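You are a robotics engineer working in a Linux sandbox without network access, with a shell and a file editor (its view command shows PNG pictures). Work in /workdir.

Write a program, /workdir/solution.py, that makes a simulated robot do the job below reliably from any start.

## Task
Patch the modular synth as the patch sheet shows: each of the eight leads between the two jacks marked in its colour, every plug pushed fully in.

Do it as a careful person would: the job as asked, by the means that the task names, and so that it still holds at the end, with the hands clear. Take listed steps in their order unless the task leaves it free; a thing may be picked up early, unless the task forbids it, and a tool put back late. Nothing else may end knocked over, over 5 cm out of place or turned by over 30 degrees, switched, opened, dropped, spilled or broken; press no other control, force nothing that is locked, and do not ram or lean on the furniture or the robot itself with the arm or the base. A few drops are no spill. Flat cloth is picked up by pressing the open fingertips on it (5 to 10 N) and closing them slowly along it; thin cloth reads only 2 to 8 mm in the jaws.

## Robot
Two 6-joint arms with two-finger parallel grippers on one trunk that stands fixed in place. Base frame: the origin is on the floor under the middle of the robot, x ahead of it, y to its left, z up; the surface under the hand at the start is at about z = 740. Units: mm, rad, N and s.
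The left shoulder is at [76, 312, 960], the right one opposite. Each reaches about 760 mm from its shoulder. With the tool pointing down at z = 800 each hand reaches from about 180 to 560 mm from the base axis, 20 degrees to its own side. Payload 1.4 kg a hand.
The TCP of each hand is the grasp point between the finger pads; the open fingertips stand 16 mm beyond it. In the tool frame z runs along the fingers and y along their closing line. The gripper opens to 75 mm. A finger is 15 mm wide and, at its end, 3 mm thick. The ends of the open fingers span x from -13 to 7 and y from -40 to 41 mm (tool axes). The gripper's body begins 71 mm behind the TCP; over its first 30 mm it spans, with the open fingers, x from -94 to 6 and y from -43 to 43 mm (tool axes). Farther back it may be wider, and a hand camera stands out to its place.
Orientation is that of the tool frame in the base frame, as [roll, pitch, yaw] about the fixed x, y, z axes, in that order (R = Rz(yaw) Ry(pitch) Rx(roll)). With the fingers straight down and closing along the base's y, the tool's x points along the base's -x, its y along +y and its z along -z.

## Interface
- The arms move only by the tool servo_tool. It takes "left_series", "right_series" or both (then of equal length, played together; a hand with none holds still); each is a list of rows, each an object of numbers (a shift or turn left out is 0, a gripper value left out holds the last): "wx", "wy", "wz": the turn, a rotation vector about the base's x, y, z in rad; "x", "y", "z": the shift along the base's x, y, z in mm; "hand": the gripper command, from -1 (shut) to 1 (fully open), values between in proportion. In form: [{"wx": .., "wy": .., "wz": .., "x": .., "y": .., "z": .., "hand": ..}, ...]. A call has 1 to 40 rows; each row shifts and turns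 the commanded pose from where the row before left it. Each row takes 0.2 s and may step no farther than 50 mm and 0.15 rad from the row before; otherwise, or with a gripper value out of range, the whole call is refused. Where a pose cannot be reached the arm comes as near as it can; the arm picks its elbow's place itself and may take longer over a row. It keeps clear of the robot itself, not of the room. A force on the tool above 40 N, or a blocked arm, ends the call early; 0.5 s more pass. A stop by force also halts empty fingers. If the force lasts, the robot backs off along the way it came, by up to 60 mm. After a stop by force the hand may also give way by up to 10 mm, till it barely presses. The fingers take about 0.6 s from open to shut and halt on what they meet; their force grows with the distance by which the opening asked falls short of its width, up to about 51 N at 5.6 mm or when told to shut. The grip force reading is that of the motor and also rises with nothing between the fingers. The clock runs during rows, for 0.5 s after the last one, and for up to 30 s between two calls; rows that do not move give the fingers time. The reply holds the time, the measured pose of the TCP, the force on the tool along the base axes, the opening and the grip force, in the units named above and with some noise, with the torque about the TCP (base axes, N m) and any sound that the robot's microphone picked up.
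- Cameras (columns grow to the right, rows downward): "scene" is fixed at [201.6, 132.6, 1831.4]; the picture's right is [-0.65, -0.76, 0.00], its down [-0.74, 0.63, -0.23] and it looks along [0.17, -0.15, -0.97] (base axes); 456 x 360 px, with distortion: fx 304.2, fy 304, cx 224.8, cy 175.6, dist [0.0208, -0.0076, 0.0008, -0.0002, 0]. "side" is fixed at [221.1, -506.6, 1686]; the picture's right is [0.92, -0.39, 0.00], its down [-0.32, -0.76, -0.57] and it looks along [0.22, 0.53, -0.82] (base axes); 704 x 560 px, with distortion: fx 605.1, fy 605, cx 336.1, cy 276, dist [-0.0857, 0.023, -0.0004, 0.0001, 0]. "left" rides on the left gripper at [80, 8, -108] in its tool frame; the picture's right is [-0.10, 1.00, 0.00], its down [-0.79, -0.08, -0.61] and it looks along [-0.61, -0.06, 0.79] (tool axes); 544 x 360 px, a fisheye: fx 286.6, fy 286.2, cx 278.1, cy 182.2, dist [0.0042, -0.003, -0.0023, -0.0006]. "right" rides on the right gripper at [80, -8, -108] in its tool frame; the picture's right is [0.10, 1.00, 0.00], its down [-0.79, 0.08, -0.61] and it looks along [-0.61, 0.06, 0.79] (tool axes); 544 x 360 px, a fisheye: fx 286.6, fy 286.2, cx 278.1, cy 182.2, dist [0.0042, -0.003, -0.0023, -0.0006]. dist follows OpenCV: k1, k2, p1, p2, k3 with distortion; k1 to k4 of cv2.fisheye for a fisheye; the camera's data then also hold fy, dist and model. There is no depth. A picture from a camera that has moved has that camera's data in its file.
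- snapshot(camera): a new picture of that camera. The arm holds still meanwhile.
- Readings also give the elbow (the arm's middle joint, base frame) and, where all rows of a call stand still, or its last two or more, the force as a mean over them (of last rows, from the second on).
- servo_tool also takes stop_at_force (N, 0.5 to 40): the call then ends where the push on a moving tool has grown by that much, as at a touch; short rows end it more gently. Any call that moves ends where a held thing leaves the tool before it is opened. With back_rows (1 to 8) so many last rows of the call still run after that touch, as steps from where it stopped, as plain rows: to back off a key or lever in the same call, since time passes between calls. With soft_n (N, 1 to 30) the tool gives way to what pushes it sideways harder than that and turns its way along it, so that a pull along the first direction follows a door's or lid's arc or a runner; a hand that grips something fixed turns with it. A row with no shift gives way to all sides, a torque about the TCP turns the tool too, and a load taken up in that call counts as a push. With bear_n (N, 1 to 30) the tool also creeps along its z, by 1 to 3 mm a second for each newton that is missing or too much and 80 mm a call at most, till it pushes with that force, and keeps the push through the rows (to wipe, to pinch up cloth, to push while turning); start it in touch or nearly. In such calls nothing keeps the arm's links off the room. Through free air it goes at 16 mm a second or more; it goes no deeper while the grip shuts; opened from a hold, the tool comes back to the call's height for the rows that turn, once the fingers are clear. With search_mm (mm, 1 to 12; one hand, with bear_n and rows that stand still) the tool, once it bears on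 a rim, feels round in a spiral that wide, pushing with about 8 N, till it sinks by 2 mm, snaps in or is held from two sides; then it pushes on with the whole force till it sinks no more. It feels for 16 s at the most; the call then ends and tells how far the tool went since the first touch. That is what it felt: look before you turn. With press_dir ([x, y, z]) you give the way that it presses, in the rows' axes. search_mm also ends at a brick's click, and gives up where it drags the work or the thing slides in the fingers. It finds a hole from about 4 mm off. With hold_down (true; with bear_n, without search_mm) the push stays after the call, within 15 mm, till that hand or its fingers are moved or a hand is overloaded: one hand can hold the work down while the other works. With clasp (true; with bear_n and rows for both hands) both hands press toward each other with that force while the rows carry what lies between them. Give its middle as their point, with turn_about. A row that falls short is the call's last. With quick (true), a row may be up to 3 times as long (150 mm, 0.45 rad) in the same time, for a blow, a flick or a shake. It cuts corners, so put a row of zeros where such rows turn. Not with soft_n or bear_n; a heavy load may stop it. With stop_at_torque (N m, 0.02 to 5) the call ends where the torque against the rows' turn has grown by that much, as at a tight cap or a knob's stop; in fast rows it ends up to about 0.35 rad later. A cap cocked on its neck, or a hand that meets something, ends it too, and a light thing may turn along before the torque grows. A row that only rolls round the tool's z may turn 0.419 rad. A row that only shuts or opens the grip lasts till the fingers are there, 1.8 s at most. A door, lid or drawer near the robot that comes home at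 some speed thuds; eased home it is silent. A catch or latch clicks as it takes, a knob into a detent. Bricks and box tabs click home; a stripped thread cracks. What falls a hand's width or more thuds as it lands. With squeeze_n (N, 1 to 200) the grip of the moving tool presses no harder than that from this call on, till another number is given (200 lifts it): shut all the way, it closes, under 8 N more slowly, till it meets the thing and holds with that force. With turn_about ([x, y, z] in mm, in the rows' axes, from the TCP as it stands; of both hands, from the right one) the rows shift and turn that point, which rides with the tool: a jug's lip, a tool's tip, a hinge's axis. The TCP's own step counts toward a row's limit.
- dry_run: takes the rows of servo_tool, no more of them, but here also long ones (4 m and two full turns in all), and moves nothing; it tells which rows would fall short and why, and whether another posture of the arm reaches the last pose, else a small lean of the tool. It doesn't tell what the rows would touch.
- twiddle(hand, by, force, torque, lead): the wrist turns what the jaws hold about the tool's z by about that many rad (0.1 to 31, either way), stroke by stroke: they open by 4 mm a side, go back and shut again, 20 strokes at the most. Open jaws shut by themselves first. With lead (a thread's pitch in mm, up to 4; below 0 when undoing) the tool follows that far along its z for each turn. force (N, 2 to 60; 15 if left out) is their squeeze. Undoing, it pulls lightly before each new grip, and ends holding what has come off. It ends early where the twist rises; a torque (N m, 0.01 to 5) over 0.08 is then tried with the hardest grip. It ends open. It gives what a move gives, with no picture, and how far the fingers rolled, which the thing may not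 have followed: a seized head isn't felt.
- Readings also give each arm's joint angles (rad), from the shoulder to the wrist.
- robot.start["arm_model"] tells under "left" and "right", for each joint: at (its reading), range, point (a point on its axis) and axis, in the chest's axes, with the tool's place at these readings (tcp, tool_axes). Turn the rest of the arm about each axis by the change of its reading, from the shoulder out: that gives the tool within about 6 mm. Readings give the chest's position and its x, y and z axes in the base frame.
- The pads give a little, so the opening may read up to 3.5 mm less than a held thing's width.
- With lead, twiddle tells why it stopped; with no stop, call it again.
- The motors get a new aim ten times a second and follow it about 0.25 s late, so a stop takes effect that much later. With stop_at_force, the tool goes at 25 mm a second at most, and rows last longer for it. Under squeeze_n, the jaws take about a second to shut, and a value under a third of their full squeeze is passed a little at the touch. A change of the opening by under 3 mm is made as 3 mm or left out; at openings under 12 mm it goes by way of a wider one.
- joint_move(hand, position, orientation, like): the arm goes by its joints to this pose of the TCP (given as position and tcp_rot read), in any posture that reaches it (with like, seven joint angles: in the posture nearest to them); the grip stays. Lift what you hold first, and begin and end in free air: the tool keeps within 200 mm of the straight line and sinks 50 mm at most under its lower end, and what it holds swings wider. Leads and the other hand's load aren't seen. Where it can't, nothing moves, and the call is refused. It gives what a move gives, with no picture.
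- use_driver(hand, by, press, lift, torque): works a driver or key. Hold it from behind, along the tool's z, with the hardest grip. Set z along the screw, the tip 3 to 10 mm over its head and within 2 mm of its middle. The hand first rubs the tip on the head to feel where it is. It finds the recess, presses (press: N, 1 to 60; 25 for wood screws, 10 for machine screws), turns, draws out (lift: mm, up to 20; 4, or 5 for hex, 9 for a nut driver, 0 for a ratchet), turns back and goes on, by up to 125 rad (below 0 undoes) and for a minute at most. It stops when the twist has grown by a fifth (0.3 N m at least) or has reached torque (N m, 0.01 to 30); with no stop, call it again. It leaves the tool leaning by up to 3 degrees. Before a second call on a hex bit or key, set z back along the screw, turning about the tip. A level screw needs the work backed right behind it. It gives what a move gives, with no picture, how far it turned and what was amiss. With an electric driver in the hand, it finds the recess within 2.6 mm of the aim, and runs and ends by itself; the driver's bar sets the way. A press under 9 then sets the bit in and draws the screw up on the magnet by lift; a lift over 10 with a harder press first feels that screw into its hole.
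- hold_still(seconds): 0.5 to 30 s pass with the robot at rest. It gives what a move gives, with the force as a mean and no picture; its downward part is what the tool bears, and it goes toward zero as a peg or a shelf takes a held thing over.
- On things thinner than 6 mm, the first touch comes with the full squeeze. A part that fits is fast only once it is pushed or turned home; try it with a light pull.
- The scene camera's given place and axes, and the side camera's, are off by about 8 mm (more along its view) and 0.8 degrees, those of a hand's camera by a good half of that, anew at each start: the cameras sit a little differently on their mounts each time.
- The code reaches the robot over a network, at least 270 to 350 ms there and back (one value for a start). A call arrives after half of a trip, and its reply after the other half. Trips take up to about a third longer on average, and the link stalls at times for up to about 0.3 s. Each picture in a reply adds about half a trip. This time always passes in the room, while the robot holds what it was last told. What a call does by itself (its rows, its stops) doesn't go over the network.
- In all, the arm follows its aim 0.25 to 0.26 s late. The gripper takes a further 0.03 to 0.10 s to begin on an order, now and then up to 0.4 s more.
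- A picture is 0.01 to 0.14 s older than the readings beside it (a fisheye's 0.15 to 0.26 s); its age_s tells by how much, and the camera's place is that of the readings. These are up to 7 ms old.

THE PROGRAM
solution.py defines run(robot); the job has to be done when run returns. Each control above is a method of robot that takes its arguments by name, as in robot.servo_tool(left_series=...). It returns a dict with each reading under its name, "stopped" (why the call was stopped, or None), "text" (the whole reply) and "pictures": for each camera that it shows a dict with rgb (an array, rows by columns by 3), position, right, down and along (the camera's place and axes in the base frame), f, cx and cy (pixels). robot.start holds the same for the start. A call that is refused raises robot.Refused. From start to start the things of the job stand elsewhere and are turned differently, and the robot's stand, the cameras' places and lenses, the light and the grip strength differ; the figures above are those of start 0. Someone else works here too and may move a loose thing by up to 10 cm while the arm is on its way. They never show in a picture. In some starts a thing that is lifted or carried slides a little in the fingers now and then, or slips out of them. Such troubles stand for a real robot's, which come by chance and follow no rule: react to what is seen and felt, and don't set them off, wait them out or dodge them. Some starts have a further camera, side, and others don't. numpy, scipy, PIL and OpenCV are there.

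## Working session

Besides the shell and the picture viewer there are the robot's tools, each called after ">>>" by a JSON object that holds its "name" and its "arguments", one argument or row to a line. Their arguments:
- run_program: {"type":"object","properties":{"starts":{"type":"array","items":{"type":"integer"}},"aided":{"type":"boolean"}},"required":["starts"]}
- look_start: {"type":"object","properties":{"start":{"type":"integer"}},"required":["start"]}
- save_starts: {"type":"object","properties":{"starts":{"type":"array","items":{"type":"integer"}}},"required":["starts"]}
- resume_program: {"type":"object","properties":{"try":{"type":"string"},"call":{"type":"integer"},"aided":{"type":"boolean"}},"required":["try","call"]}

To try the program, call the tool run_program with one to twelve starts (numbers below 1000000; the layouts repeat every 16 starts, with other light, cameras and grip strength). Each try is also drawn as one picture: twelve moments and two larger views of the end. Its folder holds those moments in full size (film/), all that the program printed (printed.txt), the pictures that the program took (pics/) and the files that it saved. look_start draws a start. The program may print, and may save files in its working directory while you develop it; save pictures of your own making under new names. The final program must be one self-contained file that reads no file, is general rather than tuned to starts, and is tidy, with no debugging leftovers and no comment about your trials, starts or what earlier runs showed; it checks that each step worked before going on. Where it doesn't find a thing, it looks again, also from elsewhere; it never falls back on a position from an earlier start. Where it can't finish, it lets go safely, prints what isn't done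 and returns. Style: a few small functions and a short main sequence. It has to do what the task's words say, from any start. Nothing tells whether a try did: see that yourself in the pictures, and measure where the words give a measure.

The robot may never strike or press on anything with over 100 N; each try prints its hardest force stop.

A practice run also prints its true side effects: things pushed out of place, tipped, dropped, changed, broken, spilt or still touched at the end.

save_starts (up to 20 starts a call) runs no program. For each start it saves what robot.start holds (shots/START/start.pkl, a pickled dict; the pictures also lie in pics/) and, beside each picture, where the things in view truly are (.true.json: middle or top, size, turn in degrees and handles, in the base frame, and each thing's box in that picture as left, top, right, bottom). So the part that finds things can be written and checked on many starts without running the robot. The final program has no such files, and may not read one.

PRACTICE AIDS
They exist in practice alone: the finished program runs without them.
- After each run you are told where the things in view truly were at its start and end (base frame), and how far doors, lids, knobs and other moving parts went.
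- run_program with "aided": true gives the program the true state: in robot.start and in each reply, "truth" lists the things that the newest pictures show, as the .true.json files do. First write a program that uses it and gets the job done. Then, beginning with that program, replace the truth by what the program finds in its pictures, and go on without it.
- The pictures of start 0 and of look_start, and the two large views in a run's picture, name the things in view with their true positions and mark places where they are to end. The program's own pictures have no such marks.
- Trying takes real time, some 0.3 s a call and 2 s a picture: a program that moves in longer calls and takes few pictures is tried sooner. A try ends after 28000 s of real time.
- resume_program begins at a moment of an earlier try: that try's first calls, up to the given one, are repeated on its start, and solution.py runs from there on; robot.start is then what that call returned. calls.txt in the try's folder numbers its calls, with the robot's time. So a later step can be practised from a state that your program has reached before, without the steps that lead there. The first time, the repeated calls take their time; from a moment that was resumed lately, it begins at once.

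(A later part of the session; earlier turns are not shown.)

```bash
cd /workdir; wc -l src/*.py dev/*.py dev/*.sh; cat src/a_geom.py src/b_view.py src/c_panel.py
```

```text
   119 src/a_geom.py
   101 src/b_view.py
   164 src/c_panel.py
   107 src/d_plugs.py
   201 src/e_arm.py
    80 src/f_survey.py
   116 src/g_take.py
   179 src/h_plug_in.py
    99 src/y_main.py
    72 dev/base.py
    39 dev/cam.py
    12 dev/e10.py
    13 dev/e11.py
    12 dev/e12.py
    19 dev/e13.py
    13 dev/e2.py
    20 dev/e3.py
    10 dev/e4.py
    14 dev/e5.py
    13 dev/e6.py
    20 dev/e7.py
    13 dev/e8.py
    13 dev/e9.py
    44 dev/hook.py
    25 dev/kin.py
    33 dev/lib.py
    29 dev/mont.py
    18 dev/t1.py
    18 dev/t10.py
    25 dev/t11.py
    17 dev/t12.py
    14 dev/t13.py
    24 dev/t14.py
    11 dev/t15.py
    27 dev/t16.py
    14 dev/t17.py
    26 dev/t18.py
    23 dev/t19.py
    20 dev/t2.py
    17 dev/t20.py
    26 dev/t21.py
    18 dev/t22.py
    14 dev/t23.py
     6 dev/t24.py
    16 dev/t25.py
    12 dev/t26.py
    13 dev/t27.py
    46 dev/t3.py
    12 dev/t4.py
    18 dev/t5.py
    17 dev/t6.py
    12 dev/t7.py
    15 dev/t8.py
    23 dev/t9.py
    68 dev/trk.py
    15 dev/util.py
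     1 dev/x0.py
    25 dev/x1.py
     3 dev/mk.sh
     3 dev/n.sh
  2197 total
from collections import namedtuple

import cv2
import numpy as np
from scipy.spatial.transform import Rotation

SIDE = {'left': 1.0, 'right': -1.0}
OTHER = {'left': 'right', 'right': 'left'}
UP = np.array([0.0, 0.0, 1.0])
TABLE = 740.0
PANEL = 792.5
RNG = np.random.default_rng(0)


# ---------------------------------------------------------------- geometry

def norm(v):
    return np.linalg.norm(v, axis=-1)


def unit(v):
    v = np.asarray(v, float)
    return v / np.maximum(norm(v), 1e-12)[..., None]


def turn(w):
    return Rotation.from_rotvec(w).as_matrix()


def rotvec(R):
    return Rotation.from_matrix(R).as_rotvec()


def about(axis, angle):
    angle = np.asarray(angle, float)
    R = np.zeros(angle.shape + (3, 3))
    i, j = (axis + 1) % 3, (axis + 2) % 3
    R[..., axis, axis] = 1
    R[..., i, i] = R[..., j, j] = np.cos(angle)
    R[..., j, i] = np.sin(angle)
    R[..., i, j] = -np.sin(angle)
    return R


def heading(angle):
    return np.stack([np.cos(angle), np.sin(angle), 0 * np.asarray(angle)], -1)


def grid(*axes):
    return [a.ravel() for a in np.meshgrid(*axes, indexing='ij')]


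def maximise(score, spread, rounds=7, count=300):
    """Cross-entropy search around zero; score takes one candidate in each row."""
    spread = np.asarray(spread, float)
    mean, cov = np.zeros(len(spread)), np.diag(spread ** 2)
    best = mean
    for i in range(rounds):
        x = np.vstack([best, RNG.multivariate_normal(mean, cov, count * (3 if i == 0 else 1))])
        value = score(x)
        top = np.argsort(-value)[:count // 10]
        best, mean = x[top[0]], x[top].mean(0)
        cov = 1.2 * np.cov(x[top].T) + np.diag(spread ** 2) * 1e-4
    return best, value[top[0]]


# ---------------------------------------------------------------- arm model

DOWN = np.diag([-1.0, 1.0, -1.0])
WRIST_TO_TCP = np.array([44.0, 0.0, 166.3])
Q_LOW = np.array([-2.583, -1.535, 0.035, -1.535, 0.035, -2.059])
Q_HIGH = np.array([3.019, 2.059, 3.054, 1.535, 3.106, 2.059])


def leaning(azimuth, lean, roll=0.0):
    """Tool axes for fingers that lean toward an azimuth, the camera underneath."""
    return about(2, azimuth) @ about(0, roll) @ about(1, -np.asarray(lean)) @ DOWN


def forward(hand, q):
    """TCP, tool axes and the places of shoulder, elbow and both wrist joints."""
    s = SIDE[hand]
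    R1 = about(2, -s * q[..., 0])
    R2 = R1 @ about(1, q[..., 1])
    R3 = R2 @ about(1, q[..., 2] - np.pi / 2)
    R4 = R3 @ about(1, q[..., 3] - np.pi / 2)
    R = R4 @ about(0, s * (q[..., 4] - np.pi / 2)) @ about(2, s * q[..., 5]) @ DOWN
    shoulder = np.array([60, 300 * s, 960.1]) + R1 @ [20, 0, 0]
    elbow = shoulder + R2 @ [0, 0, 264]
    pitch = elbow + R3 @ [245, 0, 60]
    wrist = pitch + R4 @ [0, 0, -74]
    return wrist + R @ WRIST_TO_TCP, R, np.stack([shoulder, elbow, pitch, wrist], -2)


def inverse(hand, p, R):
    """Joint angles for a tool pose, and the room left to the nearest limit (rad)."""
    s = SIDE[hand]
    w = p - R @ WRIST_TO_TCP - [60, 300 * s, 960.1]
    azimuth = np.arctan2(w[..., 1], w[..., 0])
    M = about(2, -azimuth) @ R @ DOWN
    pitch = np.arctan2(M[..., 0, 2], M[..., 2, 2])
    yaw = -np.arcsin(np.clip(M[..., 1, 2], -1, 1))
    roll = np.arctan2(M[..., 1, 0], M[..., 1, 1])
    r = np.hypot(w[..., 0], w[..., 1]) - 20 + 74 * np.sin(pitch)
    z = w[..., 2] + 74 * np.cos(pitch)
    span, forearm = np.hypot(r, z), np.hypot(245, 60)
    upper = np.arctan2(r, z) - np.arccos(np.clip((span ** 2 + 264 ** 2 - forearm ** 2) / (528 * span), -1, 1))
    lower = np.arctan2(60, 245) - np.arctan2(z - 264 * np.cos(upper), r - 264 * np.sin(upper))
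    q = np.stack([-s * azimuth, upper, lower - upper + np.pi / 2, pitch - lower + np.pi / 2,
                  s * yaw + np.pi / 2, s * roll], -1)
    return q, np.minimum(np.minimum(q - Q_LOW, Q_HIGH - q).min(-1), (264 + forearm - span) / 100)


def jacobian(hand, q, point):
    """Motion (mm, rad) of a point that rides on the tool, for each joint."""
    p, R, _ = forward(hand, q)
    ps, Rs, _ = forward(hand, q + 1e-5 * np.eye(6))
    return np.c_[ps + Rs @ (R.T @ (point - p)) - point, rotvec(Rs @ R.T)].T / 1e-5


# ---------------------------------------------------------------- pictures

def sample(image, uv):
    """Bilinear values at pixel positions of any shape; zero outside the image."""
    flat = np.asarray(uv, np.float32).reshape(-1, 2)
    padded = np.zeros((-(-len(flat) // 512) * 512, 2), np.float32)
    padded[:len(flat)] = flat
    values = cv2.remap(image, padded.reshape(-1, 512, 2), None, cv2.INTER_LINEAR)
    return values.reshape((-1,) + image.shape[2:])[:len(flat)].reshape(uv.shape[:-1] + image.shape[2:])


class View:
    """A fisheye picture with the camera's place t and axes R."""

    def __init__(self, picture, t, R):
        self.picture, self.rgb = picture, picture['rgb'].astype(np.float32)
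        self.focal = np.array([picture['f'], picture['fy']])
        self.centre = np.array([picture['cx'], picture['cy']])
        self.dist = np.r_[picture['dist'][::-1], 1.0]
        self.grey = np.log(self.rgb.mean(2) + 20)
        self.clear = np.ones(self.grey.shape, np.float32)
        self.t, self.R, self.met = t, R, 0

    def pixel(self, X):
        r = np.hypot(X[..., 0], X[..., 1]) + 1e-9
        angle = np.arctan2(r, X[..., 2])
        return self.centre + self.focal * X[..., :2] * (angle * np.polyval(self.dist, angle ** 2) / r)[..., None]

    def project(self, X):
        return self.pixel((X - self.t) @ self.R)

    def ray(self, uv):
        xy = (np.asarray(uv, float) - self.centre) / self.focal
        r = norm(xy) + 1e-9
        angle = r
        for _ in range(6):
            angle = r / np.polyval(self.dist, angle ** 2)
        return np.concatenate([xy * (np.sin(angle) / r)[..., None], np.cos(angle)[..., None]], -1) @ self.R.T

    def at_height(self, uv, z):
        ray = self.ray(uv)
        return self.t + ray * ((z - self.t[2]) / ray[..., 2])[..., None]


def fit_regions(view, X, tone, pivot, shift, lean):
    """Camera pose in which the points X best show their light (1) or dark (-1) tone."""
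    image = np.dstack([cv2.GaussianBlur(view.grey, (0, 0), 1.2), view.clear])
    spread = np.array([lean] * 3 + [shift] * 3)

    def poses(x):
        D = turn(x[..., :3])
        return pivot + D @ (view.t - pivot) + x[..., 3:], D @ view.R

    def score(x):
        t, R = poses(x)
        values = sample(image, view.pixel((X - t[:, None]) @ R))
        return correlation(values[..., 0], tone, values[..., 1] > 0.99) - 0.004 * ((x / spread) ** 2).sum(1)

    best, value = maximise(score, spread)
    view.t, view.R = poses(best)
    return value


def correlation(values, tone, seen):
    count = np.maximum(seen.sum(-1, keepdims=True), 1)
    a = (values - (values * seen).sum(-1, keepdims=True) / count) * seen
    b = (tone - (tone * seen).sum(-1, keepdims=True) / count) * seen
    return (a * b).sum(-1) / np.sqrt((a * a).sum(-1) * (b * b).sum(-1) + 1e-6) * np.minimum(count[..., 0] / 90, 1)


def fit_edges(view, X, along, lighter, shift=20.0, lean=0.1, reaches=(6, 4, 3, 2, 2)):
    """Refines the camera pose on known edges; gives the numbers of edge points met and in sight."""
    smooth = cv2.GaussianBlur(view.rgb.mean(2), (0, 0), 0.7)
    slope = np.dstack([cv2.Sobel(smooth, -1, 1, 0), cv2.Sobel(smooth, -1, 0, 1)]) / 8
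    t0, R0 = view.t, view.R
    prior = np.diag([1 / lean ** 2] * 3 + [1 / shift ** 2] * 3)
    for reach in reaches:
        uv = view.project(X)
        normal = unit((view.project(X + along) - uv)[:, ::-1] * [1, -1])
        normal *= np.sign(((view.project(X + lighter) - uv) * normal).sum(1))[:, None]
        steps = np.arange(-reach - 1, reach + 1.1, 0.5)
        rise = (sample(slope, uv[:, None] + steps[:, None] * normal[:, None]) * normal[:, None]).sum(2)
        peak = rise[:, 1:-1].argmax(1) + 1
        a, b, c = (rise[np.arange(len(X)), peak + k] for k in (-1, 0, 1))
        goal = uv + normal * (steps[peak] + 0.25 * (a - c) / np.minimum(a - 2 * b + c, -1e-6))[:, None]
        seen = sample(view.clear, uv) > 0.99
        found = seen & (b > 0.04 * (sample(smooth, goal) + 20)) & (b >= a) & (b >= c)
        for _ in range(4):
            Y = (X - view.t) @ view.R
            uv = view.pixel(Y)
            miss = ((goal - uv) * normal).sum(1)
            D = np.stack([((view.pixel(Y + 0.01 * e) - uv) * normal).sum(1) * 100 for e in np.eye(3)], 1)
            J = np.c_[np.cross(D, Y), -D @ view.R.T]
            weight = 4 * found / (1 + (4 * miss / reach) ** 2) ** 2
            view.information = J.T @ (J * weight[:, None]) + prior
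            step = np.linalg.solve(view.information,
                                   J.T @ (weight * miss) + prior @ np.r_[rotvec(view.R.T @ R0), t0 - view.t])
            view.t, view.R = view.t + step[3:], view.R @ turn(step[:3])
    return (found & (np.abs(miss) < 0.8)).sum(), seen.sum()


# ---------------------------------------------------------------- the hand in its own camera

def nominal_mount(hand):
    s = SIDE[hand]
    R = np.array([[-0.0976 * s, -0.787, -0.6092], [0.9952, -0.0772 * s, -0.0597 * s], [0, -0.612, 0.7908]])
    return np.array([80, 8 * s, -108.0]), Rotation.from_matrix(R).as_matrix()


def fit_mount(hand, pictures):
    """The camera's true place on the gripper, from the outline of the open fingers."""
    z = np.arange(14, -31, -2.0)
    outer = np.interp(-z, [-14, -10, -5, 0, 10, 20, 30], [40.1, 40.8, 41.7, 42.4, 44.4, 48.2, 52.45])
    back = np.interp(-z, [-14, -10, 0, 30], [-7, -11, -18.9, -36.9])
    edges = []
    for s in (1, -1):
        for line, lighter in ((np.c_[7 + 0 * z, s * outer, z], s), (np.c_[back, s * 37.5 + 0 * z, z], -s)):
            edges += [(*p, *a, 0, lighter, 0) for p, a in zip(line, unit(np.gradient(line, axis=0)))]
        edges += [(x, s * 37.5, 16, 1, 0, 0, 0, -s, 0.5) for x in (-3, 0, 3)]
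        edges += [(7, s * 38.6, 16, 0, 1, 0, 0, 0, 1)] * 4
    X, along, lighter = np.split(np.array(edges), 3, axis=1)
    view = View(dict(pictures[0], rgb=np.max([p['rgb'] for p in pictures], axis=0)), *nominal_mount(hand))
    fit_regions(view, np.r_[X + 2 * lighter, X + 5 * lighter, X - 1.2 * lighter],
                np.repeat([1, 1, -1], len(X)), view.t, 7, 0.01)
    met, seen = fit_edges(view, X, along, lighter, 10, 0.01, (4, 3, 2, 2))
    return (view.t, view.R) if met > 0.6 * seen else None


def gripper_mask(view, opening):
    """Marks the pixels that the fingers and the gripper's body hide; the view is in tool axes."""
    clear = np.zeros(view.grey.shape, np.float32)
    clear[3:300, 3:-3] = 1
    for s in (1, -1):
        outline = [(7, 16, 3), (-5, 16, 2), (7, 0, 6), (7, -20, 12), (-31, -20, 8), (7, -40, 23), (7, -62, 30),
                   (-60, -50, 20)]
        corners = np.array([(x, s * (opening / 2 + y), z) for x, z, thick in outline for y in (0, thick)])
        cv2.fillConvexPoly(clear, cv2.convexHull(view.project(corners).astype(np.int32)), 0)
    cv2.fillConvexPoly(clear, cv2.convexHull(view.project(np.array(
        [(x, y, z) for x in (8, -60) for y in (-55, 55) for z in (-58, -80)])).astype(np.int32)), 0)
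    return cv2.erode(clear, np.ones((3, 3)))


# ---------------------------------------------------------------- the synth's panel

MODULE = 55.0
ROWS = (-44.6, -10.5)
DARK_MODULES = (1, 4)
NUT = 2.0


def module_tone(y):
    return np.where(np.isin((3 * MODULE - y) // MODULE, DARK_MODULES), -1.0, 1.0)


def panel_regions():
    """Points of the panel and of its black front wall, with their tone."""
    x, y = grid([-59, -51, -38, -33, -23, -18, -3, 6, 15, 51, 59], (np.arange(48) - 23.5) * MODULE / 8)
    tone = module_tone(y) * np.where((x > -54) & (x < -28), -1, 1)
    wall_y, wall_z = grid(np.arange(-154, 155, 14.0), [-4, -14, -30])
    return (np.r_[np.c_[x, y, 0 * x], np.c_[0 * wall_y - 65, wall_y, wall_z]], np.r_[tone, -np.ones(len(wall_y))])


def panel_edges():
    """Points on the panel's edges, each with the edge's direction and its lighter side."""
    edges = []
    for y in np.add.outer((np.arange(6) - 2.5) * MODULE, np.arange(-21, 22, 6)).ravel():
        tone = module_tone(y)
        edges += [(-27.5, y, 0, 0, 1, 0, tone, 0, 0), (-54.7, y, 0, 0, 1, 0, -tone, 0, 0)]
        if tone > 0:
            edges.append((-63.05, y, 0, 0, 1, 0, 1, 0, 0))
    for y in MODULE * np.array([-3, -2, -1, 1, 2, 3]):
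        lighter = np.sign(module_tone(y + 1) - module_tone(y - 1)) if abs(y) < 150 else -np.sign(y)
        edges += [(x, y, 0, 1, 0, 0, 0, lighter, 0) for x in np.r_[-61, -58, -23:61:5]]
    return np.split(np.array(edges, float), 3, axis=1)


def search_panel(view, xs, height, slope, scale):
    """Rough place and axes of the panel, or of its drawing, wherever it is in the picture."""
    X, tone = panel_regions()
    X, tone = scale * X[X[:, 2] == 0][::5], tone[X[:, 2] == 0][::5]
    image = np.dstack([cv2.GaussianBlur(view.grey, (0, 0), 2), view.clear])
    places = np.stack(grid(xs, np.arange(-330, 331, 9.0), [height]), 1)
    found = []
    for yaw in np.radians(np.arange(-30, 31, 4)):
        axes = about(2, yaw) @ about(1, -slope)
        values = sample(image, view.project(places[:, None] + X @ axes.T))
        likeness = correlation(values[..., 0], tone, values[..., 1] > 0.99)
        found.append((likeness.max(), places[likeness.argmax()], axes))
    return max(found, key=lambda f: f[0])[1:]


def register(view, frame, shift, lean, scale=1.0):
    """Moves the view's camera to where the panel in that frame says it is; tells whether that worked."""
    place, axes = frame
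    t0, R0 = view.t, view.R
    X, tone = panel_regions()
    used = (X[:, 2] == 0) | (scale == 1)
    points, along, lighter = panel_edges()
    if shift > 2:
        fit_regions(view, place + scale * X[used] @ axes.T, tone[used], view.t + 130 * view.R[:, 2], shift, lean)
    view.met, seen = fit_edges(view, place + scale * points @ axes.T, along @ axes.T, lighter @ axes.T, shift, lean)
    if view.met < max(70, 0.35 * seen):
        view.t, view.R, view.met = t0, R0, 0
    return view.met > 0


def locate_panel(view, xs, height, slope=0.0, scale=1.0):
    """The frame of the panel, or of its drawing, as this view's camera sees it; None if it doesn't."""
    place, axes = search_panel(view, xs, height, slope, scale)
    t0, R0 = view.t, view.R
    register(view, (place, axes), 12, 0.05, scale)
    back, t = R0 @ view.R.T, view.t
    view.t, view.R = t0, R0
    return (t0 + back @ (place - t), back @ axes) if view.met > 120 else None


def jack_place(jack):
    row, column = jack
    return np.array([ROWS[row], (5.5 - column) * MODULE / 2, NUT])


# ---------------------------------------------------------------- colours and the patch sheet

CHROMA = {'red': (1.0, 0.55), 'orange': (0.52, 0.82), 'yellow': (0.05, 1.1), 'green': (-0.74, 0.14),
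          'blue': (-0.42, -0.72), 'purple': (0.34, -0.52), 'pink': (0.46, -0.04)}
COLOURS = (*CHROMA, 'black')
SHEET_SLOPE, SHEET_SCALE = np.radians(60), 1.195


def chroma(rgb):
    r, g, b = np.moveaxis(np.log(rgb + 12), -1, 0)
    return np.stack([r - g, (r + g) / 2 - b], -1)


def likeness_to(colour, tint):
    """0 for no trace of the colour, 1 for its full strength."""
    aim = np.array(CHROMA[colour])
    along = tint @ unit(aim)
    across = np.abs(tint @ unit([aim[1], -aim[0]]))
    return along / norm(aim) * np.clip(2 - across / (0.07 + 0.16 * np.abs(along)), 0, 1)


def read_sheet(view, frame):
    """The two jacks of each colour, as (row, column); None unless every mark is plain to see."""
    place, axes = frame
    jacks = [(row, column) for row in (0, 1) for column in range(12)]
    ring = heading(np.arange(12) * np.pi / 6)
    dots = SHEET_SCALE * np.array([jack_place(j) * [1, 1, 0] for j in jacks])[:, None]
    inner, middle, outer = (view.project(place + (dots + r * ring) @ axes.T) for r in (2.0, 3.8, 7.6))
    if sample(view.clear, outer).min() < 0.5:
        return None
    rim = np.median(sample(view.rgb, outer), 1)
    white = np.median(chroma(rim[np.argsort(-rim.sum(1))[:12]]), 0)
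    tint = chroma(sample(view.rgb, inner).mean(1)) - white
    marks = {colour: likeness_to(colour, tint) for colour in CHROMA}
    marks['black'] = (np.median(sample(view.grey, outer), 1) - sample(view.grey, middle).mean(1)) * (norm(tint) < 0.3)
    patch = {}
    for colour, strength in marks.items():
        order = np.argsort(-strength)
        if strength[order[1]] < max(0.25, 1.4 * strength[order[2]]):
            return None
        patch[colour] = sorted(jacks[i] for i in order[:2])
    return patch if len({j for pair in patch.values() for j in pair}) == 2 * len(COLOURS) else None
```

```bash
cd /workdir; cat src/d_plugs.py src/e_arm.py
```

```text
# ---------------------------------------------------------------- plugs in pictures

PIN = 14.0
MIDDLE = 24.0
UNKNOWN = 0.3
Plug = namedtuple('Plug', 'middle axis score')


def colour_map(view, colour, synth):
    """How much each pixel looks like that lead; UNKNOWN where the background could not tell."""
    rgb = cv2.GaussianBlur(view.rgb, (0, 0), 0.6)
    if colour == 'black':
        light = rgb.mean(2)
        around = cv2.morphologyEx(light, cv2.MORPH_CLOSE, np.ones((27, 27)))
        like = np.clip((0.85 - light / (around + 1)) / 0.45, 0, 1) * (norm(chroma(rgb) - view.white) < 0.25)
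    else:
        like = np.clip(1.4 * likeness_to(colour, chroma(rgb) - view.white) - 0.25, 0, 1)
    known = view.clear.copy()
    spans = {'black': [(-182, 182)], 'orange': [(-180, -166), (166, 180)]}
    for span in spans.get(colour, []):
        faces = np.stack(grid(np.linspace(-67, 67, 30), np.linspace(*span, 60), np.linspace(-48, 3, 12)), 1)
        hidden = np.zeros_like(known)
        uv = view.project(synth[0] + faces @ synth[1].T).astype(int)
        uv = uv[(uv >= 0).all(1) & (uv < known.shape[::-1]).all(1)]
        hidden[uv[:, 1], uv[:, 0]] = 1
        known *= 1 - cv2.morphologyEx(hidden, cv2.MORPH_CLOSE, np.ones((15, 15)))
    return ((like - UNKNOWN) * known).astype(np.float32)


def plug_pattern():
    """Points around a plug's outline: length from the tip, offset to the side, weight, shift with the view."""
    parts = [([16, 20, 24, 28, 32], [-3.6, 3.6], 0.8, 0), ([15.2], [-3, 0, 3], 0.3, 1), ([39, 44, 50], [0], 0.3, 0),
             ([16, 20, 24, 28, 32], [-6.5, 6.5], -0.6, 0), ([12.6], [-3.2, 3.2], -0.3, 1),
             ([4, 9], [0], -0.2, 1), ([40, 45], [-5.2, 5.2], -0.3, -1)]
    return np.array([(s, t, w / len(ss) / len(ts), k) for ss, ts, w, k in parts for s in ss for t in ts]).T / [
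        [1], [1], [1.4], [1]]


PATTERN = plug_pattern()


def plug_score(sights, middle, axis):
    """How well plugs with these middles and axes (toward the tip) fit the (view, colour map) pairs; at most 1."""
    length, aside, weight, shift = PATTERN
    total = 0
    for view, image in sights:
        ray = unit(middle - view.t)
        across = np.cross(axis, ray)
        bulge = 4 * np.abs((axis * ray).sum(-1)) / np.maximum(norm(across), 0.3)
        ahead = MIDDLE - length + shift * bulge[..., None]
        X = middle[..., None, :] + ahead[..., None] * axis[..., None, :] + aside[:, None] * unit(across)[..., None, :]
        total = total + sample(image, view.project(X)) @ weight
    return total / len(sights)


def refine_plug(sights, middle, axis, shift=2.0, lean=0.15):
    """The best fit near a guess. One view leaves the plug's height and slope as they are."""
    free = np.array([1, 1, len(sights) > 1])
    swing = [1, 1, 1] if len(sights) > 1 else [0, 0, 1]

    def plugs(x):
        return middle + free * x[..., :3], turn(swing * x[..., 3:]) @ axis

    best, value = maximise(lambda x: plug_score(sights, *plugs(x)), [shift] * 3 + [lean] * 3, 8, 150)
    return Plug(*plugs(best), value)


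def find_plugs(sights, allowed, heights=(TABLE + 5,), slopes=(0,)):
    """The plugs that these sights show, the best first; allowed tells where a middle may be."""
    view, image = sights[0]
    rows, columns = np.nonzero(cv2.blur(image, (3, 3)) > 0.25)
    middles = np.concatenate([view.at_height(np.c_[columns, rows], z) for z in heights])
    middles = middles[allowed(middles)]
    if len(middles) == 0:
        return []
    thick = sum(sample(cv2.GaussianBlur(m, (0, 0), 2.5), v.project(middles)) for v, m in sights)
    middles = middles[np.argsort(-thick)[:6000]]
    middles = middles[np.sort(np.unique(middles // 2.5, axis=0, return_index=True)[1])[:600]]
    axes = np.concatenate([np.cos(s) * heading(np.linspace(0, 2 * np.pi, int(1 + 24 * np.cos(s)), False))
                           - np.sin(s) * UP for s in np.radians(slopes)])
    scores = np.stack([plug_score(sights, middles, axis + 0 * middles) for axis in axes], 1)
    fits, plugs = [], []
    for _ in range(5):
        i, j = np.unravel_index(scores.argmax(), scores.shape)
        fits.append(refine_plug(sights, middles[i], axes[j]))
        scores[norm(middles - fits[-1].middle) < 8] = scores[i] = -1
    for fit in sorted(fits, key=lambda plug: -plug.score):
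        pixels = [view.project(plug.middle + np.outer(np.arange(-22, 15, 4), plug.axis)) for plug in plugs]
        apart = 7 * view.focal[0] / norm(fit.middle - view.t)
        if fit.score > 0.5 and all(norm(line - view.project(fit.middle)).min() > apart for line in pixels):
            plugs.append(fit)
    return plugs[:2]


def held_tip(views, mount, tip, axis):
    """The tip of a held plug in tool axes, from the dark outline that all these views share; and its contrast."""
    camera = View(views[0].picture, *mount)
    image = np.log(np.max([view.rgb.min(2) for view in views], axis=0) + 20)
    outline = [(13.3, y, -1, 0) for y in (-3.6, -3, -2.4, 2.4, 3, 3.6)] + [(0, 0, -1, 0)] * 2
    outline += [(s, k * 1.7, 0, k) for s in (3, 6, 9, 12) for k in (-1, 1)] + [(14.3, k * 4.4, 0, k) for k in (-1, 1)]
    X, outward = np.moveaxis(np.reshape(outline, (-1, 2, 2)) @ [-axis, [0, 1, 0]], 1, 0)
    along, aside = grid(np.arange(-9, 9, 0.1), np.arange(-1.5, 1.5, 0.1))
    tips = tip * [1, 0, 1] + np.outer(along, axis) + np.outer(aside, [0, 1, 0])
    contrast = sum(k * sample(image, camera.project(tips[:, None] + X + k * d * outward))
                   for k in (1, -1) for d in (0.3, 0.7)).mean(1) / 2
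    return tips[contrast.argmax()], contrast.max()

# ---------------------------------------------------------------- moving an arm

STIFFNESS = np.array([280, 280, 350, 11.5, 11.5, 11.5]) * 1000.0


class Setback(Exception):
    """A step didn't work and has to be tried anew."""


def as_rows(steps):
    return [dict(zip(('x', 'y', 'z', 'wx', 'wy', 'wz'), map(float, step))) for step in steps]


class Arm:
    """An arm and its camera. Its poses are the readings, corrected by what the camera last saw of the panel."""

    def __init__(self, robot, hand):
        self.robot, self.hand, self.reading = robot, hand, robot.start
        self.offset, self.mount, self.white = np.zeros(6), nominal_mount(hand), np.zeros(2)
        self.home = self.joints()
        self.command, self.force, self.snapped = None, np.zeros(3), False
        self.tip = self.axis = None

    def read(self, name):
        return np.array(self.reading[f'{self.hand}_{name}'])

    def joints(self):
        R = Rotation.from_euler('xyz', self.read('tcp_rot')).as_matrix()
        return inverse(self.hand, self.read('position'), R)[0] + self.offset

    def pose(self):
        return forward(self.hand, self.joints())[:2]

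    def radial(self, point):
        return np.arctan2(point[..., 1] - 300 * SIDE[self.hand], point[..., 0] - 60)

    def steps(self, path):
        p, R, _ = forward(self.hand, path)
        return np.c_[np.diff(p, axis=0), rotvec(R[1:] @ R[:-1].transpose(0, 2, 1))]

    def follow(self, goals, step=35.0, opening=None, still=0, **options):
        """Moves through these joint angles; tells whether it got there without a stop."""
        path = [self.joints()]
        for goal in goals:
            steps = self.steps(np.linspace(path[-1], goal, 21) - self.offset)
            count = np.ceil(20 * max(norm(steps[:, :3]).max() / step, norm(steps[:, 3:]).max() / 0.13, 0.01))
            path += list(np.linspace(path[-1], goal, int(count) + 1)[1:])
        self.command = None
        rows = as_rows(self.steps(np.array(path + [path[-1]] * still) - self.offset))
        if opening is not None:
            rows[0]['hand'] = opening / 37.5 - 1
        return all(self.send(rows[i:i + 40], **options) for i in range(0, len(rows), 40))

    def send(self, rows, **options):
        self.reading = self.robot.servo_tool(**{self.hand + '_series': rows}, **options)
        self.snapped |= 'snap' in str(self.reading.get('heard'))
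        return not self.reading['stopped']

    def solve(self, p, R):
        q, margin = inverse(self.hand, p, R)
        if margin < 0:
            raise Setback('a pose is out of reach')
        return q

    def move(self, p, R=None, **options):
        return self.follow([self.solve(p, self.pose()[1] if R is None else R)], **options)

    def shift(self, by, **options):
        return self.move(self.pose()[0] + by, **options)

    def grip(self, opening):
        self.send([{'hand': opening / 37.5 - 1}])
        return float(self.read('opening'))

    def holds_plug(self):
        return 7 < self.read('opening') < 10

    def tip_place(self):
        p, R = self.pose()
        return p + R @ self.tip

    def nudge(self, shift=(0, 0, 0), spin=(0, 0, 0), push=(0, 0, 0), rows=1):
        """Shifts and turns the command about the held tip, and leads the soft joints so that it pushes more."""
        J = jacobian(self.hand, self.joints(), self.tip_place())
        if self.command is None:
            self.command, self.force = self.joints() - self.offset, np.zeros(3)
        goal = self.command + np.linalg.solve(J, np.r_[shift, spin]) + J[:3].T @ push / STIFFNESS
        steps = self.steps(np.linspace(self.command, goal, rows + 1))
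        self.command, self.force = goal, self.force + push
        return self.send(as_rows(steps) + [{'x': 0}])

    def picture(self):
        """A new view, placed by the arm's pose."""
        view = View(self.robot.snapshot(camera=self.hand)['pictures'][self.hand], *self.mount)
        view.clear, view.white = gripper_mask(view, float(self.read('opening'))), self.white
        p, R = self.pose()
        view.t, view.R, view.joints = p + R @ view.t, R @ view.R, self.joints() - self.offset
        return view

    def tool_of(self, view):
        R = view.R @ self.mount[1].T
        return view.t - R @ self.mount[0], R

    def trust(self, view):
        self.offset = inverse(self.hand, *self.tool_of(view))[0] - view.joints


# ---------------------------------------------------------------- the bench and the room it leaves

def hand_points(opening):
    """Points on the fingers (the first eight at their ends), the gripper's body and the camera, in tool axes."""
    z = np.array([16, 10, 4, -3, -11, -20, -30, -40, -52, -64.0])
    back = np.interp(-z, [-16, 0, 30, 64], [-4.5, -19, -37, -64])
    thick = np.interp(-z, [-16, 0, 20, 40, 64], [3, 6, 12, 21, 28])
    fingers = [(x, s * (opening / 2 + y), zi) for zi, b, t in zip(z, back, thick)
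               for s in (1, -1) for x, y in ((7, 0), (7, t), (b, 0), (b, 0.7 * t))]
    body = np.stack(grid([6, -44, -94], [-45, 0, 45], [-71, -105, -140]), 1)
    camera = np.stack(grid([62, 98], [-26, 26], [-92, -128]), 1)
    return np.r_[fingers, body, camera]


def box_distance(X, low, high):
    beyond = np.maximum(np.subtract(low, X), X - high)
    return norm(np.maximum(beyond, 0)) + np.minimum(beyond.max(-1), 0)


class Bench:
    """What is known of the synth, the sheet and the leads."""

    def __init__(self, robot):
        self.arms = {hand: Arm(robot, hand) for hand in SIDE}
        self.synth = self.sheet = self.patch = None
        self.plugged, self.seen = {}, {}

    def place(self, X):
        return self.synth[0] + np.asarray(X) @ self.synth[1].T

    def local(self, X):
        return (X - self.synth[0]) @ self.synth[1]

    def jack(self, jack):
        return self.place(jack_place(jack))

    def room(self, X):
        """Distance to the synth with its knobs and plugs, and to the sheet."""
        Y = self.local(X)
        room = np.minimum(box_distance(Y, [-66, -176, -99], [66, 176, 1]),
                          box_distance(Y, [26, -160, 0], [43, 160, 17]))
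        for jack in self.plugged:
            foot = jack_place(jack)
            room = np.minimum(room, box_distance(Y, foot, foot + 28 * UP) - 5)
        if self.sheet:
            room = np.minimum(room, box_distance((X - self.sheet[0]) @ self.sheet[1], [-195, -220, -200], [125, 220, 0]))
        return room

    def clearance(self, arm, p, R, opening):
        """For tool poses: joint angles, room to the joints' limits, and the hand's distance from everything.

        The fingers' ends may touch the table."""
        q, margin = inverse(arm.hand, p, R)
        X = p[..., None, :] + hand_points(opening) @ np.swapaxes(R, -1, -2)
        links = forward(arm.hand, q)[2][..., 1:, :]
        gaps = [self.room(X), X[..., 48:, 2] - TABLE, np.minimum(self.room(links), links[..., 2] - TABLE) - 45]
        return q, margin, np.concatenate(gaps, -1).min(-1)

    def look(self, arm, shift=7.0, lean=0.02):
        """A view from the arm; where it shows enough of the panel, that corrects the arm's pose."""
        view = arm.picture()
        if shift and register(view, self.synth, shift, lean):
            arm.trust(view)
        return view


def raised(arm, q, height):
    """Joint angles that bring the hand's lowest point up to a height, drawing back where the reach ends."""
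    p, R, _ = forward(arm.hand, q)
    rise = max(0, height - (p + hand_points(20) @ R.T)[:, 2].min())
    back, part = grid(np.arange(0, 150, 10), [1, 0.75, 0.5, 0.25, 0])
    qs, margin = inverse(arm.hand, p + np.outer(part * rise, UP) - np.outer(back, heading(arm.radial(p))), R)
    return qs[np.argmin(back + 2 * rise * (1 - part) + 1e4 * (margin < 0.03))] if margin.max() >= 0.03 else q


def travel(bench, arm, goal, height=900.0, **options):
    """Goes up, across and down to the goal, the other arm out of the way."""
    other = bench.arms[OTHER[arm.hand]]
    if norm(other.joints() - other.home) > 0.35:
        other.follow([raised(other, other.joints(), 920), other.home])
    way = [raised(arm, q, height) for q in (arm.joints(), goal)]
    if not arm.follow(way + [goal], **options):
        raise Setback('the arm met something on its way')


def viewpoint(bench, arm, target, aside=0.0, distance=280.0, leans=range(-10, 66, 5)):
    """Joint angles from which the camera sees the target above the fingertips, as steeply as it can."""
    lean, swing, far = grid(np.radians(leans), np.radians(np.arange(-60, 61, 10)), distance * np.array([1, 1.2, 1.5]))
    R = leaning(arm.radial(target) + swing, lean)
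    p = target - (R @ arm.mount[1] @ unit([0, -0.27, 1])) * far[:, None] - R @ arm.mount[0]
    q, margin, gap = bench.clearance(arm, p, R, 10)
    cost = np.abs(lean - lean[0]) + 2 * np.abs(swing - aside) + 2 * far / distance
    return q[np.argmin(cost + 100 * ((margin < 0.1) | (gap < 45) | (p[:, 2] < 850)))]
```

```bash
cd /workdir; cat src/f_survey.py src/g_take.py
```

```text
# ---------------------------------------------------------------- getting to know the bench

def calibrate_camera(bench, arm):
    """Fits the camera's mount from pictures of the open fingers over the table."""
    pictures = [arm.robot.start['pictures'][arm.hand]]
    for y in (330, 250, 170):
        travel(bench, arm, arm.solve(np.array([380, SIDE[arm.hand] * y, 930]), leaning(0, 0.14)), opening=75)
        pictures.append(arm.robot.snapshot(camera=arm.hand)['pictures'][arm.hand])
        mount = fit_mount(arm.hand, pictures)
        if mount:
            arm.mount = mount
            return


def sight_synth(bench, arm):
    """A view with the whole panel in it, and the panel's frame as that view has it."""
    s = SIDE[arm.hand]
    for x, y, lean in ((470, 100, 0.38), (450, 0, 0.45), (450, 200, 0.38), (420, 100, 0.2)):
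        travel(bench, arm, arm.solve(np.array([x, s * y, 930]), leaning(-0.35 * s, lean)), opening=0)
        view = arm.picture()
        frame = locate_panel(view, np.arange(410, 700, 7.0), PANEL)
        if frame and view.met > 170:
            return view, frame
    raise Setback('the synth was not found')


def panel_white(view, frame):
    X, tone = panel_regions()
    uv = view.project(frame[0] + X[(tone > 0) & (np.abs(X[:, 1] + MODULE / 2) > MODULE / 2)] @ frame[1].T)
    return np.median(chroma(sample(view.rgb, uv[sample(view.clear, uv) > 0.99])), 0)


def find_synth(bench):
    """Places the synth where the positions that the arms read agree best with their views of it."""
    sights = []
    for arm in bench.arms.values():
        calibrate_camera(bench, arm)
        outer = arm.picture()
        inner, frame = sight_synth(bench, arm)
        arm.white = panel_white(inner, frame)
        for view in (outer, inner):
            if register(view, frame, 8, 0.02):
                view.t, view.R = (view.t - frame[0]) @ frame[1], frame[1].T @ view.R
                sights.append((arm, view))
    local = np.array([arm.tool_of(view)[0] for arm, view in sights]) @ [1, 1j, 0]
    read = np.array([forward(arm.hand, view.joints)[0] for arm, view in sights]) @ [1, 1j, 0]
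    yaw = np.angle(np.vdot(local - local.mean(), read - read.mean()))
    centre = read.mean() - np.exp(1j * yaw) * local.mean()
    bench.synth = np.array([centre.real, centre.imag, PANEL]), about(2, yaw)
    for arm, view in sights:
        view.t, view.R = bench.place(view.t), bench.synth[1] @ view.R
        arm.trust(view)


def find_synth_again(bench, arm):
    _, (place, axes) = sight_synth(bench, arm)
    if norm(place - bench.synth[0]) > 15 or norm(rotvec(axes @ bench.synth[1].T)) > 0.05:
        bench.synth = np.r_[place[:2], PANEL], about(2, rotvec(axes)[2])


def read_patch(bench):
    """Reads the sheet from one place after another until two readings agree."""
    readings = []
    for aside, distance in ((0, 300), (-40, 270), (40, 330), (80, 300), (-80, 300), (0, 380)) * 2:
        for arm in list(bench.arms.values())[::-1 if bench.synth[0][1] < 0 else 1]:
            middle = bench.sheet[0] if bench.sheet else bench.synth[0] + [250, 0, 115]
            goal = viewpoint(bench, arm, middle + [0, aside, 0], -0.6 * arm.radial(middle), distance, (50, 55, 60))
            travel(bench, arm, goal, opening=0)
            view = arm.picture()
            frame = locate_panel(view, np.arange(660, 960, 10.0), 907, SHEET_SLOPE, SHEET_SCALE)
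            patch = frame and read_sheet(view, frame)
            if patch:
                bench.sheet = frame
                if patch in readings:
                    bench.patch = patch
                    return
                readings.append(patch)
                break
    raise Setback('the patch sheet could not be read')

# ---------------------------------------------------------------- finding and taking a plug

GRIP_POINT = np.array([-2, 0, 11.7])
TIP_REACH = 26.5
NARROW, WIDE = 16.0, 44.0
Grasp = namedtuple('Grasp', 'cost p R way slant opening')


def free_space(bench):
    return lambda X: (X[:, 0] > 240) & (X[:, 0] < 800) & (np.abs(X[:, 1]) < 650) & (bench.room(X) > 2)


def sight(bench, arm, colour, shift=7.0):
    view = bench.look(arm, shift)
    return view, colour_map(view, colour, bench.synth)


def survey_leads(bench):
    """Notes roughly where each lead lies."""
    best = {}
    for arm in bench.arms.values():
        s = SIDE[arm.hand]
        for target in ((380, 110 * s), (380, 330 * s), (520, bench.synth[0][1] + 290 * s),
                       (660, bench.synth[0][1] + 290 * s)):
            travel(bench, arm, viewpoint(bench, arm, np.r_[target, TABLE], distance=320), opening=0)
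            view = bench.look(arm)
            for colour in COLOURS:
                plugs = find_plugs([(view, colour_map(view, colour, bench.synth))], free_space(bench))
                if sum(plug.score - 0.45 for plug in plugs) > best.get(colour, 0):
                    best[colour] = sum(plug.score - 0.45 for plug in plugs)
                    bench.seen[colour] = np.mean([plug.middle for plug in plugs], axis=0)


def plugs_near(bench, colour, target):
    """The loose plugs of a lead near a place, from two views."""
    arm = bench.arms['left' if target[1] > 0 else 'right']
    travel(bench, arm, viewpoint(bench, arm, target, distance=260), opening=0)
    sights = [sight(bench, arm, colour)]
    p, R = arm.pose()
    goals, margin = inverse(arm.hand, p + np.outer([80, -80, 55, -55], R[:, 1]), R)
    arm.follow([goals[np.argmax(np.minimum(margin, 0.1))]], still=1)
    sights.append(sight(bench, arm, colour, 7 * (sights[0][0].met > 0)))
    return find_plugs(sights, free_space(bench), TABLE + np.arange(1, 75, 4), (0, 22, 45, 68, 88))


def plan_grasp(bench, arm, plug, loose=False):
    """The best way to take a plug, or None. A loose grasp serves for moving the lead, not for plugging."""
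    slant, twist, roll = grid(np.radians([53, 70, 90, 110, 130] if loose else [47, 50, 53, 56, 60]),
                              np.radians([0, -25, 25, -45, 45] if loose else [0]),
                              np.radians(np.arange(-180, 180, 9 if loose else 4)))
    axis = about(2, twist) @ plug.axis
    level = unit(np.cross(axis, UP) + [1e-6, 0, 0])
    way = np.cos(roll)[:, None] * np.cross(axis, level) + np.sin(roll)[:, None] * level
    x = np.sin(slant)[:, None] * axis - np.cos(slant)[:, None] * way
    z = np.cos(slant)[:, None] * axis + np.sin(slant)[:, None] * way
    R = np.stack([x, np.cross(z, x), z], -1)
    middle = plug.middle + UP * max(0, TABLE + 4.5 - plug.middle[2])
    p = middle + (0 if loose else MIDDLE - TIP_REACH) * axis - R @ GRIP_POINT
    _, margin, gap = bench.clearance(arm, p, R, 2 * NARROW if loose else NARROW)
    _, margin_before, gap_before = bench.clearance(arm, p - 40 * way + 10 * UP, R, WIDE)
    dig = TABLE - (p[:, None] + hand_points(NARROW)[:8] @ R.transpose(0, 2, 1))[..., 2].min(1)
    margin, gap = np.minimum(margin, margin_before), np.minimum(gap, gap_before)
    cost = (5 * np.abs(slant - 0.82) + 6 * np.abs(twist) + np.maximum(dig, 0) + np.maximum(14 - gap, 0) / 4
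            + 4 * np.maximum(0.25 - margin, 0) + 0.7 * (1 + way[:, 2]))
    cost[(margin < 0.05) | (gap < 4) | (dig > 3)] = np.inf
    i = cost.argmin()
    if np.isfinite(cost[i]):
        return Grasp(cost[i], p[i] + plug.middle - middle, R[i], way[i], slant[i], NARROW + 22 * abs(twist[i]))


def close_in(bench, arm, colour, plug, grasp):
    """Measures the plug from two places near its grasp."""
    aside = np.outer([45, -45, 30, -30], grasp.R[:, 1]) - 70 * grasp.way + 10 * UP
    goals, margin, gap = bench.clearance(arm, grasp.p + aside, grasp.R, WIDE)
    travel(bench, arm, goals[np.argmax(np.minimum(margin, 0.05) + np.minimum(gap, 8) / 100)], opening=2 * 37.5, still=1)
    sights = [sight(bench, arm, colour)]
    arm.move(grasp.p - 40 * grasp.way + 10 * UP, grasp.R, opening=WIDE, still=1)
    sights.append(sight(bench, arm, colour, 0))
    slope = np.degrees(np.arcsin(-plug.axis[2]))
    plugs = find_plugs(sights[::-1], lambda X: norm(X - plug.middle) < 35, plug.middle[2] + np.arange(-14, 15, 3.5),
                       (slope - 12, slope, min(slope + 12, 89)))
    say('close', [(q.middle - plug.middle, round(np.degrees(np.arccos(min(1, q.axis @ plug.axis)))), round(np.degrees(np.arcsin(-q.axis[2])), 1).item(), round(q.score, 2).item()) for q in plugs], [s[0].met for s in sights], truth(colour))
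    if not plugs:
        raise Setback('the plug is no longer there')
    return min(plugs, key=lambda found: norm(found.middle - plug.middle) - 20 * found.score), sights


def take(bench, arm, colour, plug, loose=False):
    """Grips a plug and notes how it sits in the fingers."""
    plug, sights = close_in(bench, arm, colour, plug, plan_grasp(bench, arm, plug, loose))
    grasp = plan_grasp(bench, arm, plug, loose)
    if not grasp:
        raise Setback('the plug cannot be reached')
    arm.move(grasp.p - 16 * grasp.way, grasp.R, step=15, opening=30, still=1)
    moved = refine_plug([sights[0], sight(bench, arm, colour, 0)], plug.middle, plug.axis, 1.0, 0.05)
    say('near', moved.middle - plug.middle, np.degrees(np.arccos(min(1, moved.axis @ plug.axis))), moved.score, 'slant', np.degrees(grasp.slant), 'cost', grasp.cost)
    if moved.score < 0.45:
        raise Setback('the plug has moved')
    goal = grasp.p + moved.middle - plug.middle
    arm.move(goal - 11 * grasp.way, grasp.R, opening=grasp.opening, still=2)
    for _ in range(3):
        arm.move(goal + 0.5 * grasp.way, grasp.R, step=5, still=1)
        miss = arm.pose()[0] - goal
        say('down', miss @ np.c_[plug.axis, grasp.R[:, 1], grasp.way], arm.read('force'))
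        if norm(miss) < 1.6:
            break
    bench.look(arm, 0)
    p, R = arm.pose()
    arm.grip(0)
    arm.axis = unit((moved.axis @ R) * [1, 0, 1])
    arm.tip = ((moved.middle + MIDDLE * moved.axis - p) @ R) * [1, 0, 1]
    say('opening', arm.read('opening'), 'tip', arm.tip, 'slant', np.degrees(np.arctan2(arm.axis[0], arm.axis[2])))
    if not arm.holds_plug():
        raise Setback('the plug was missed')
    arm.shift(25 * UP - 15 * grasp.way, step=12)
```

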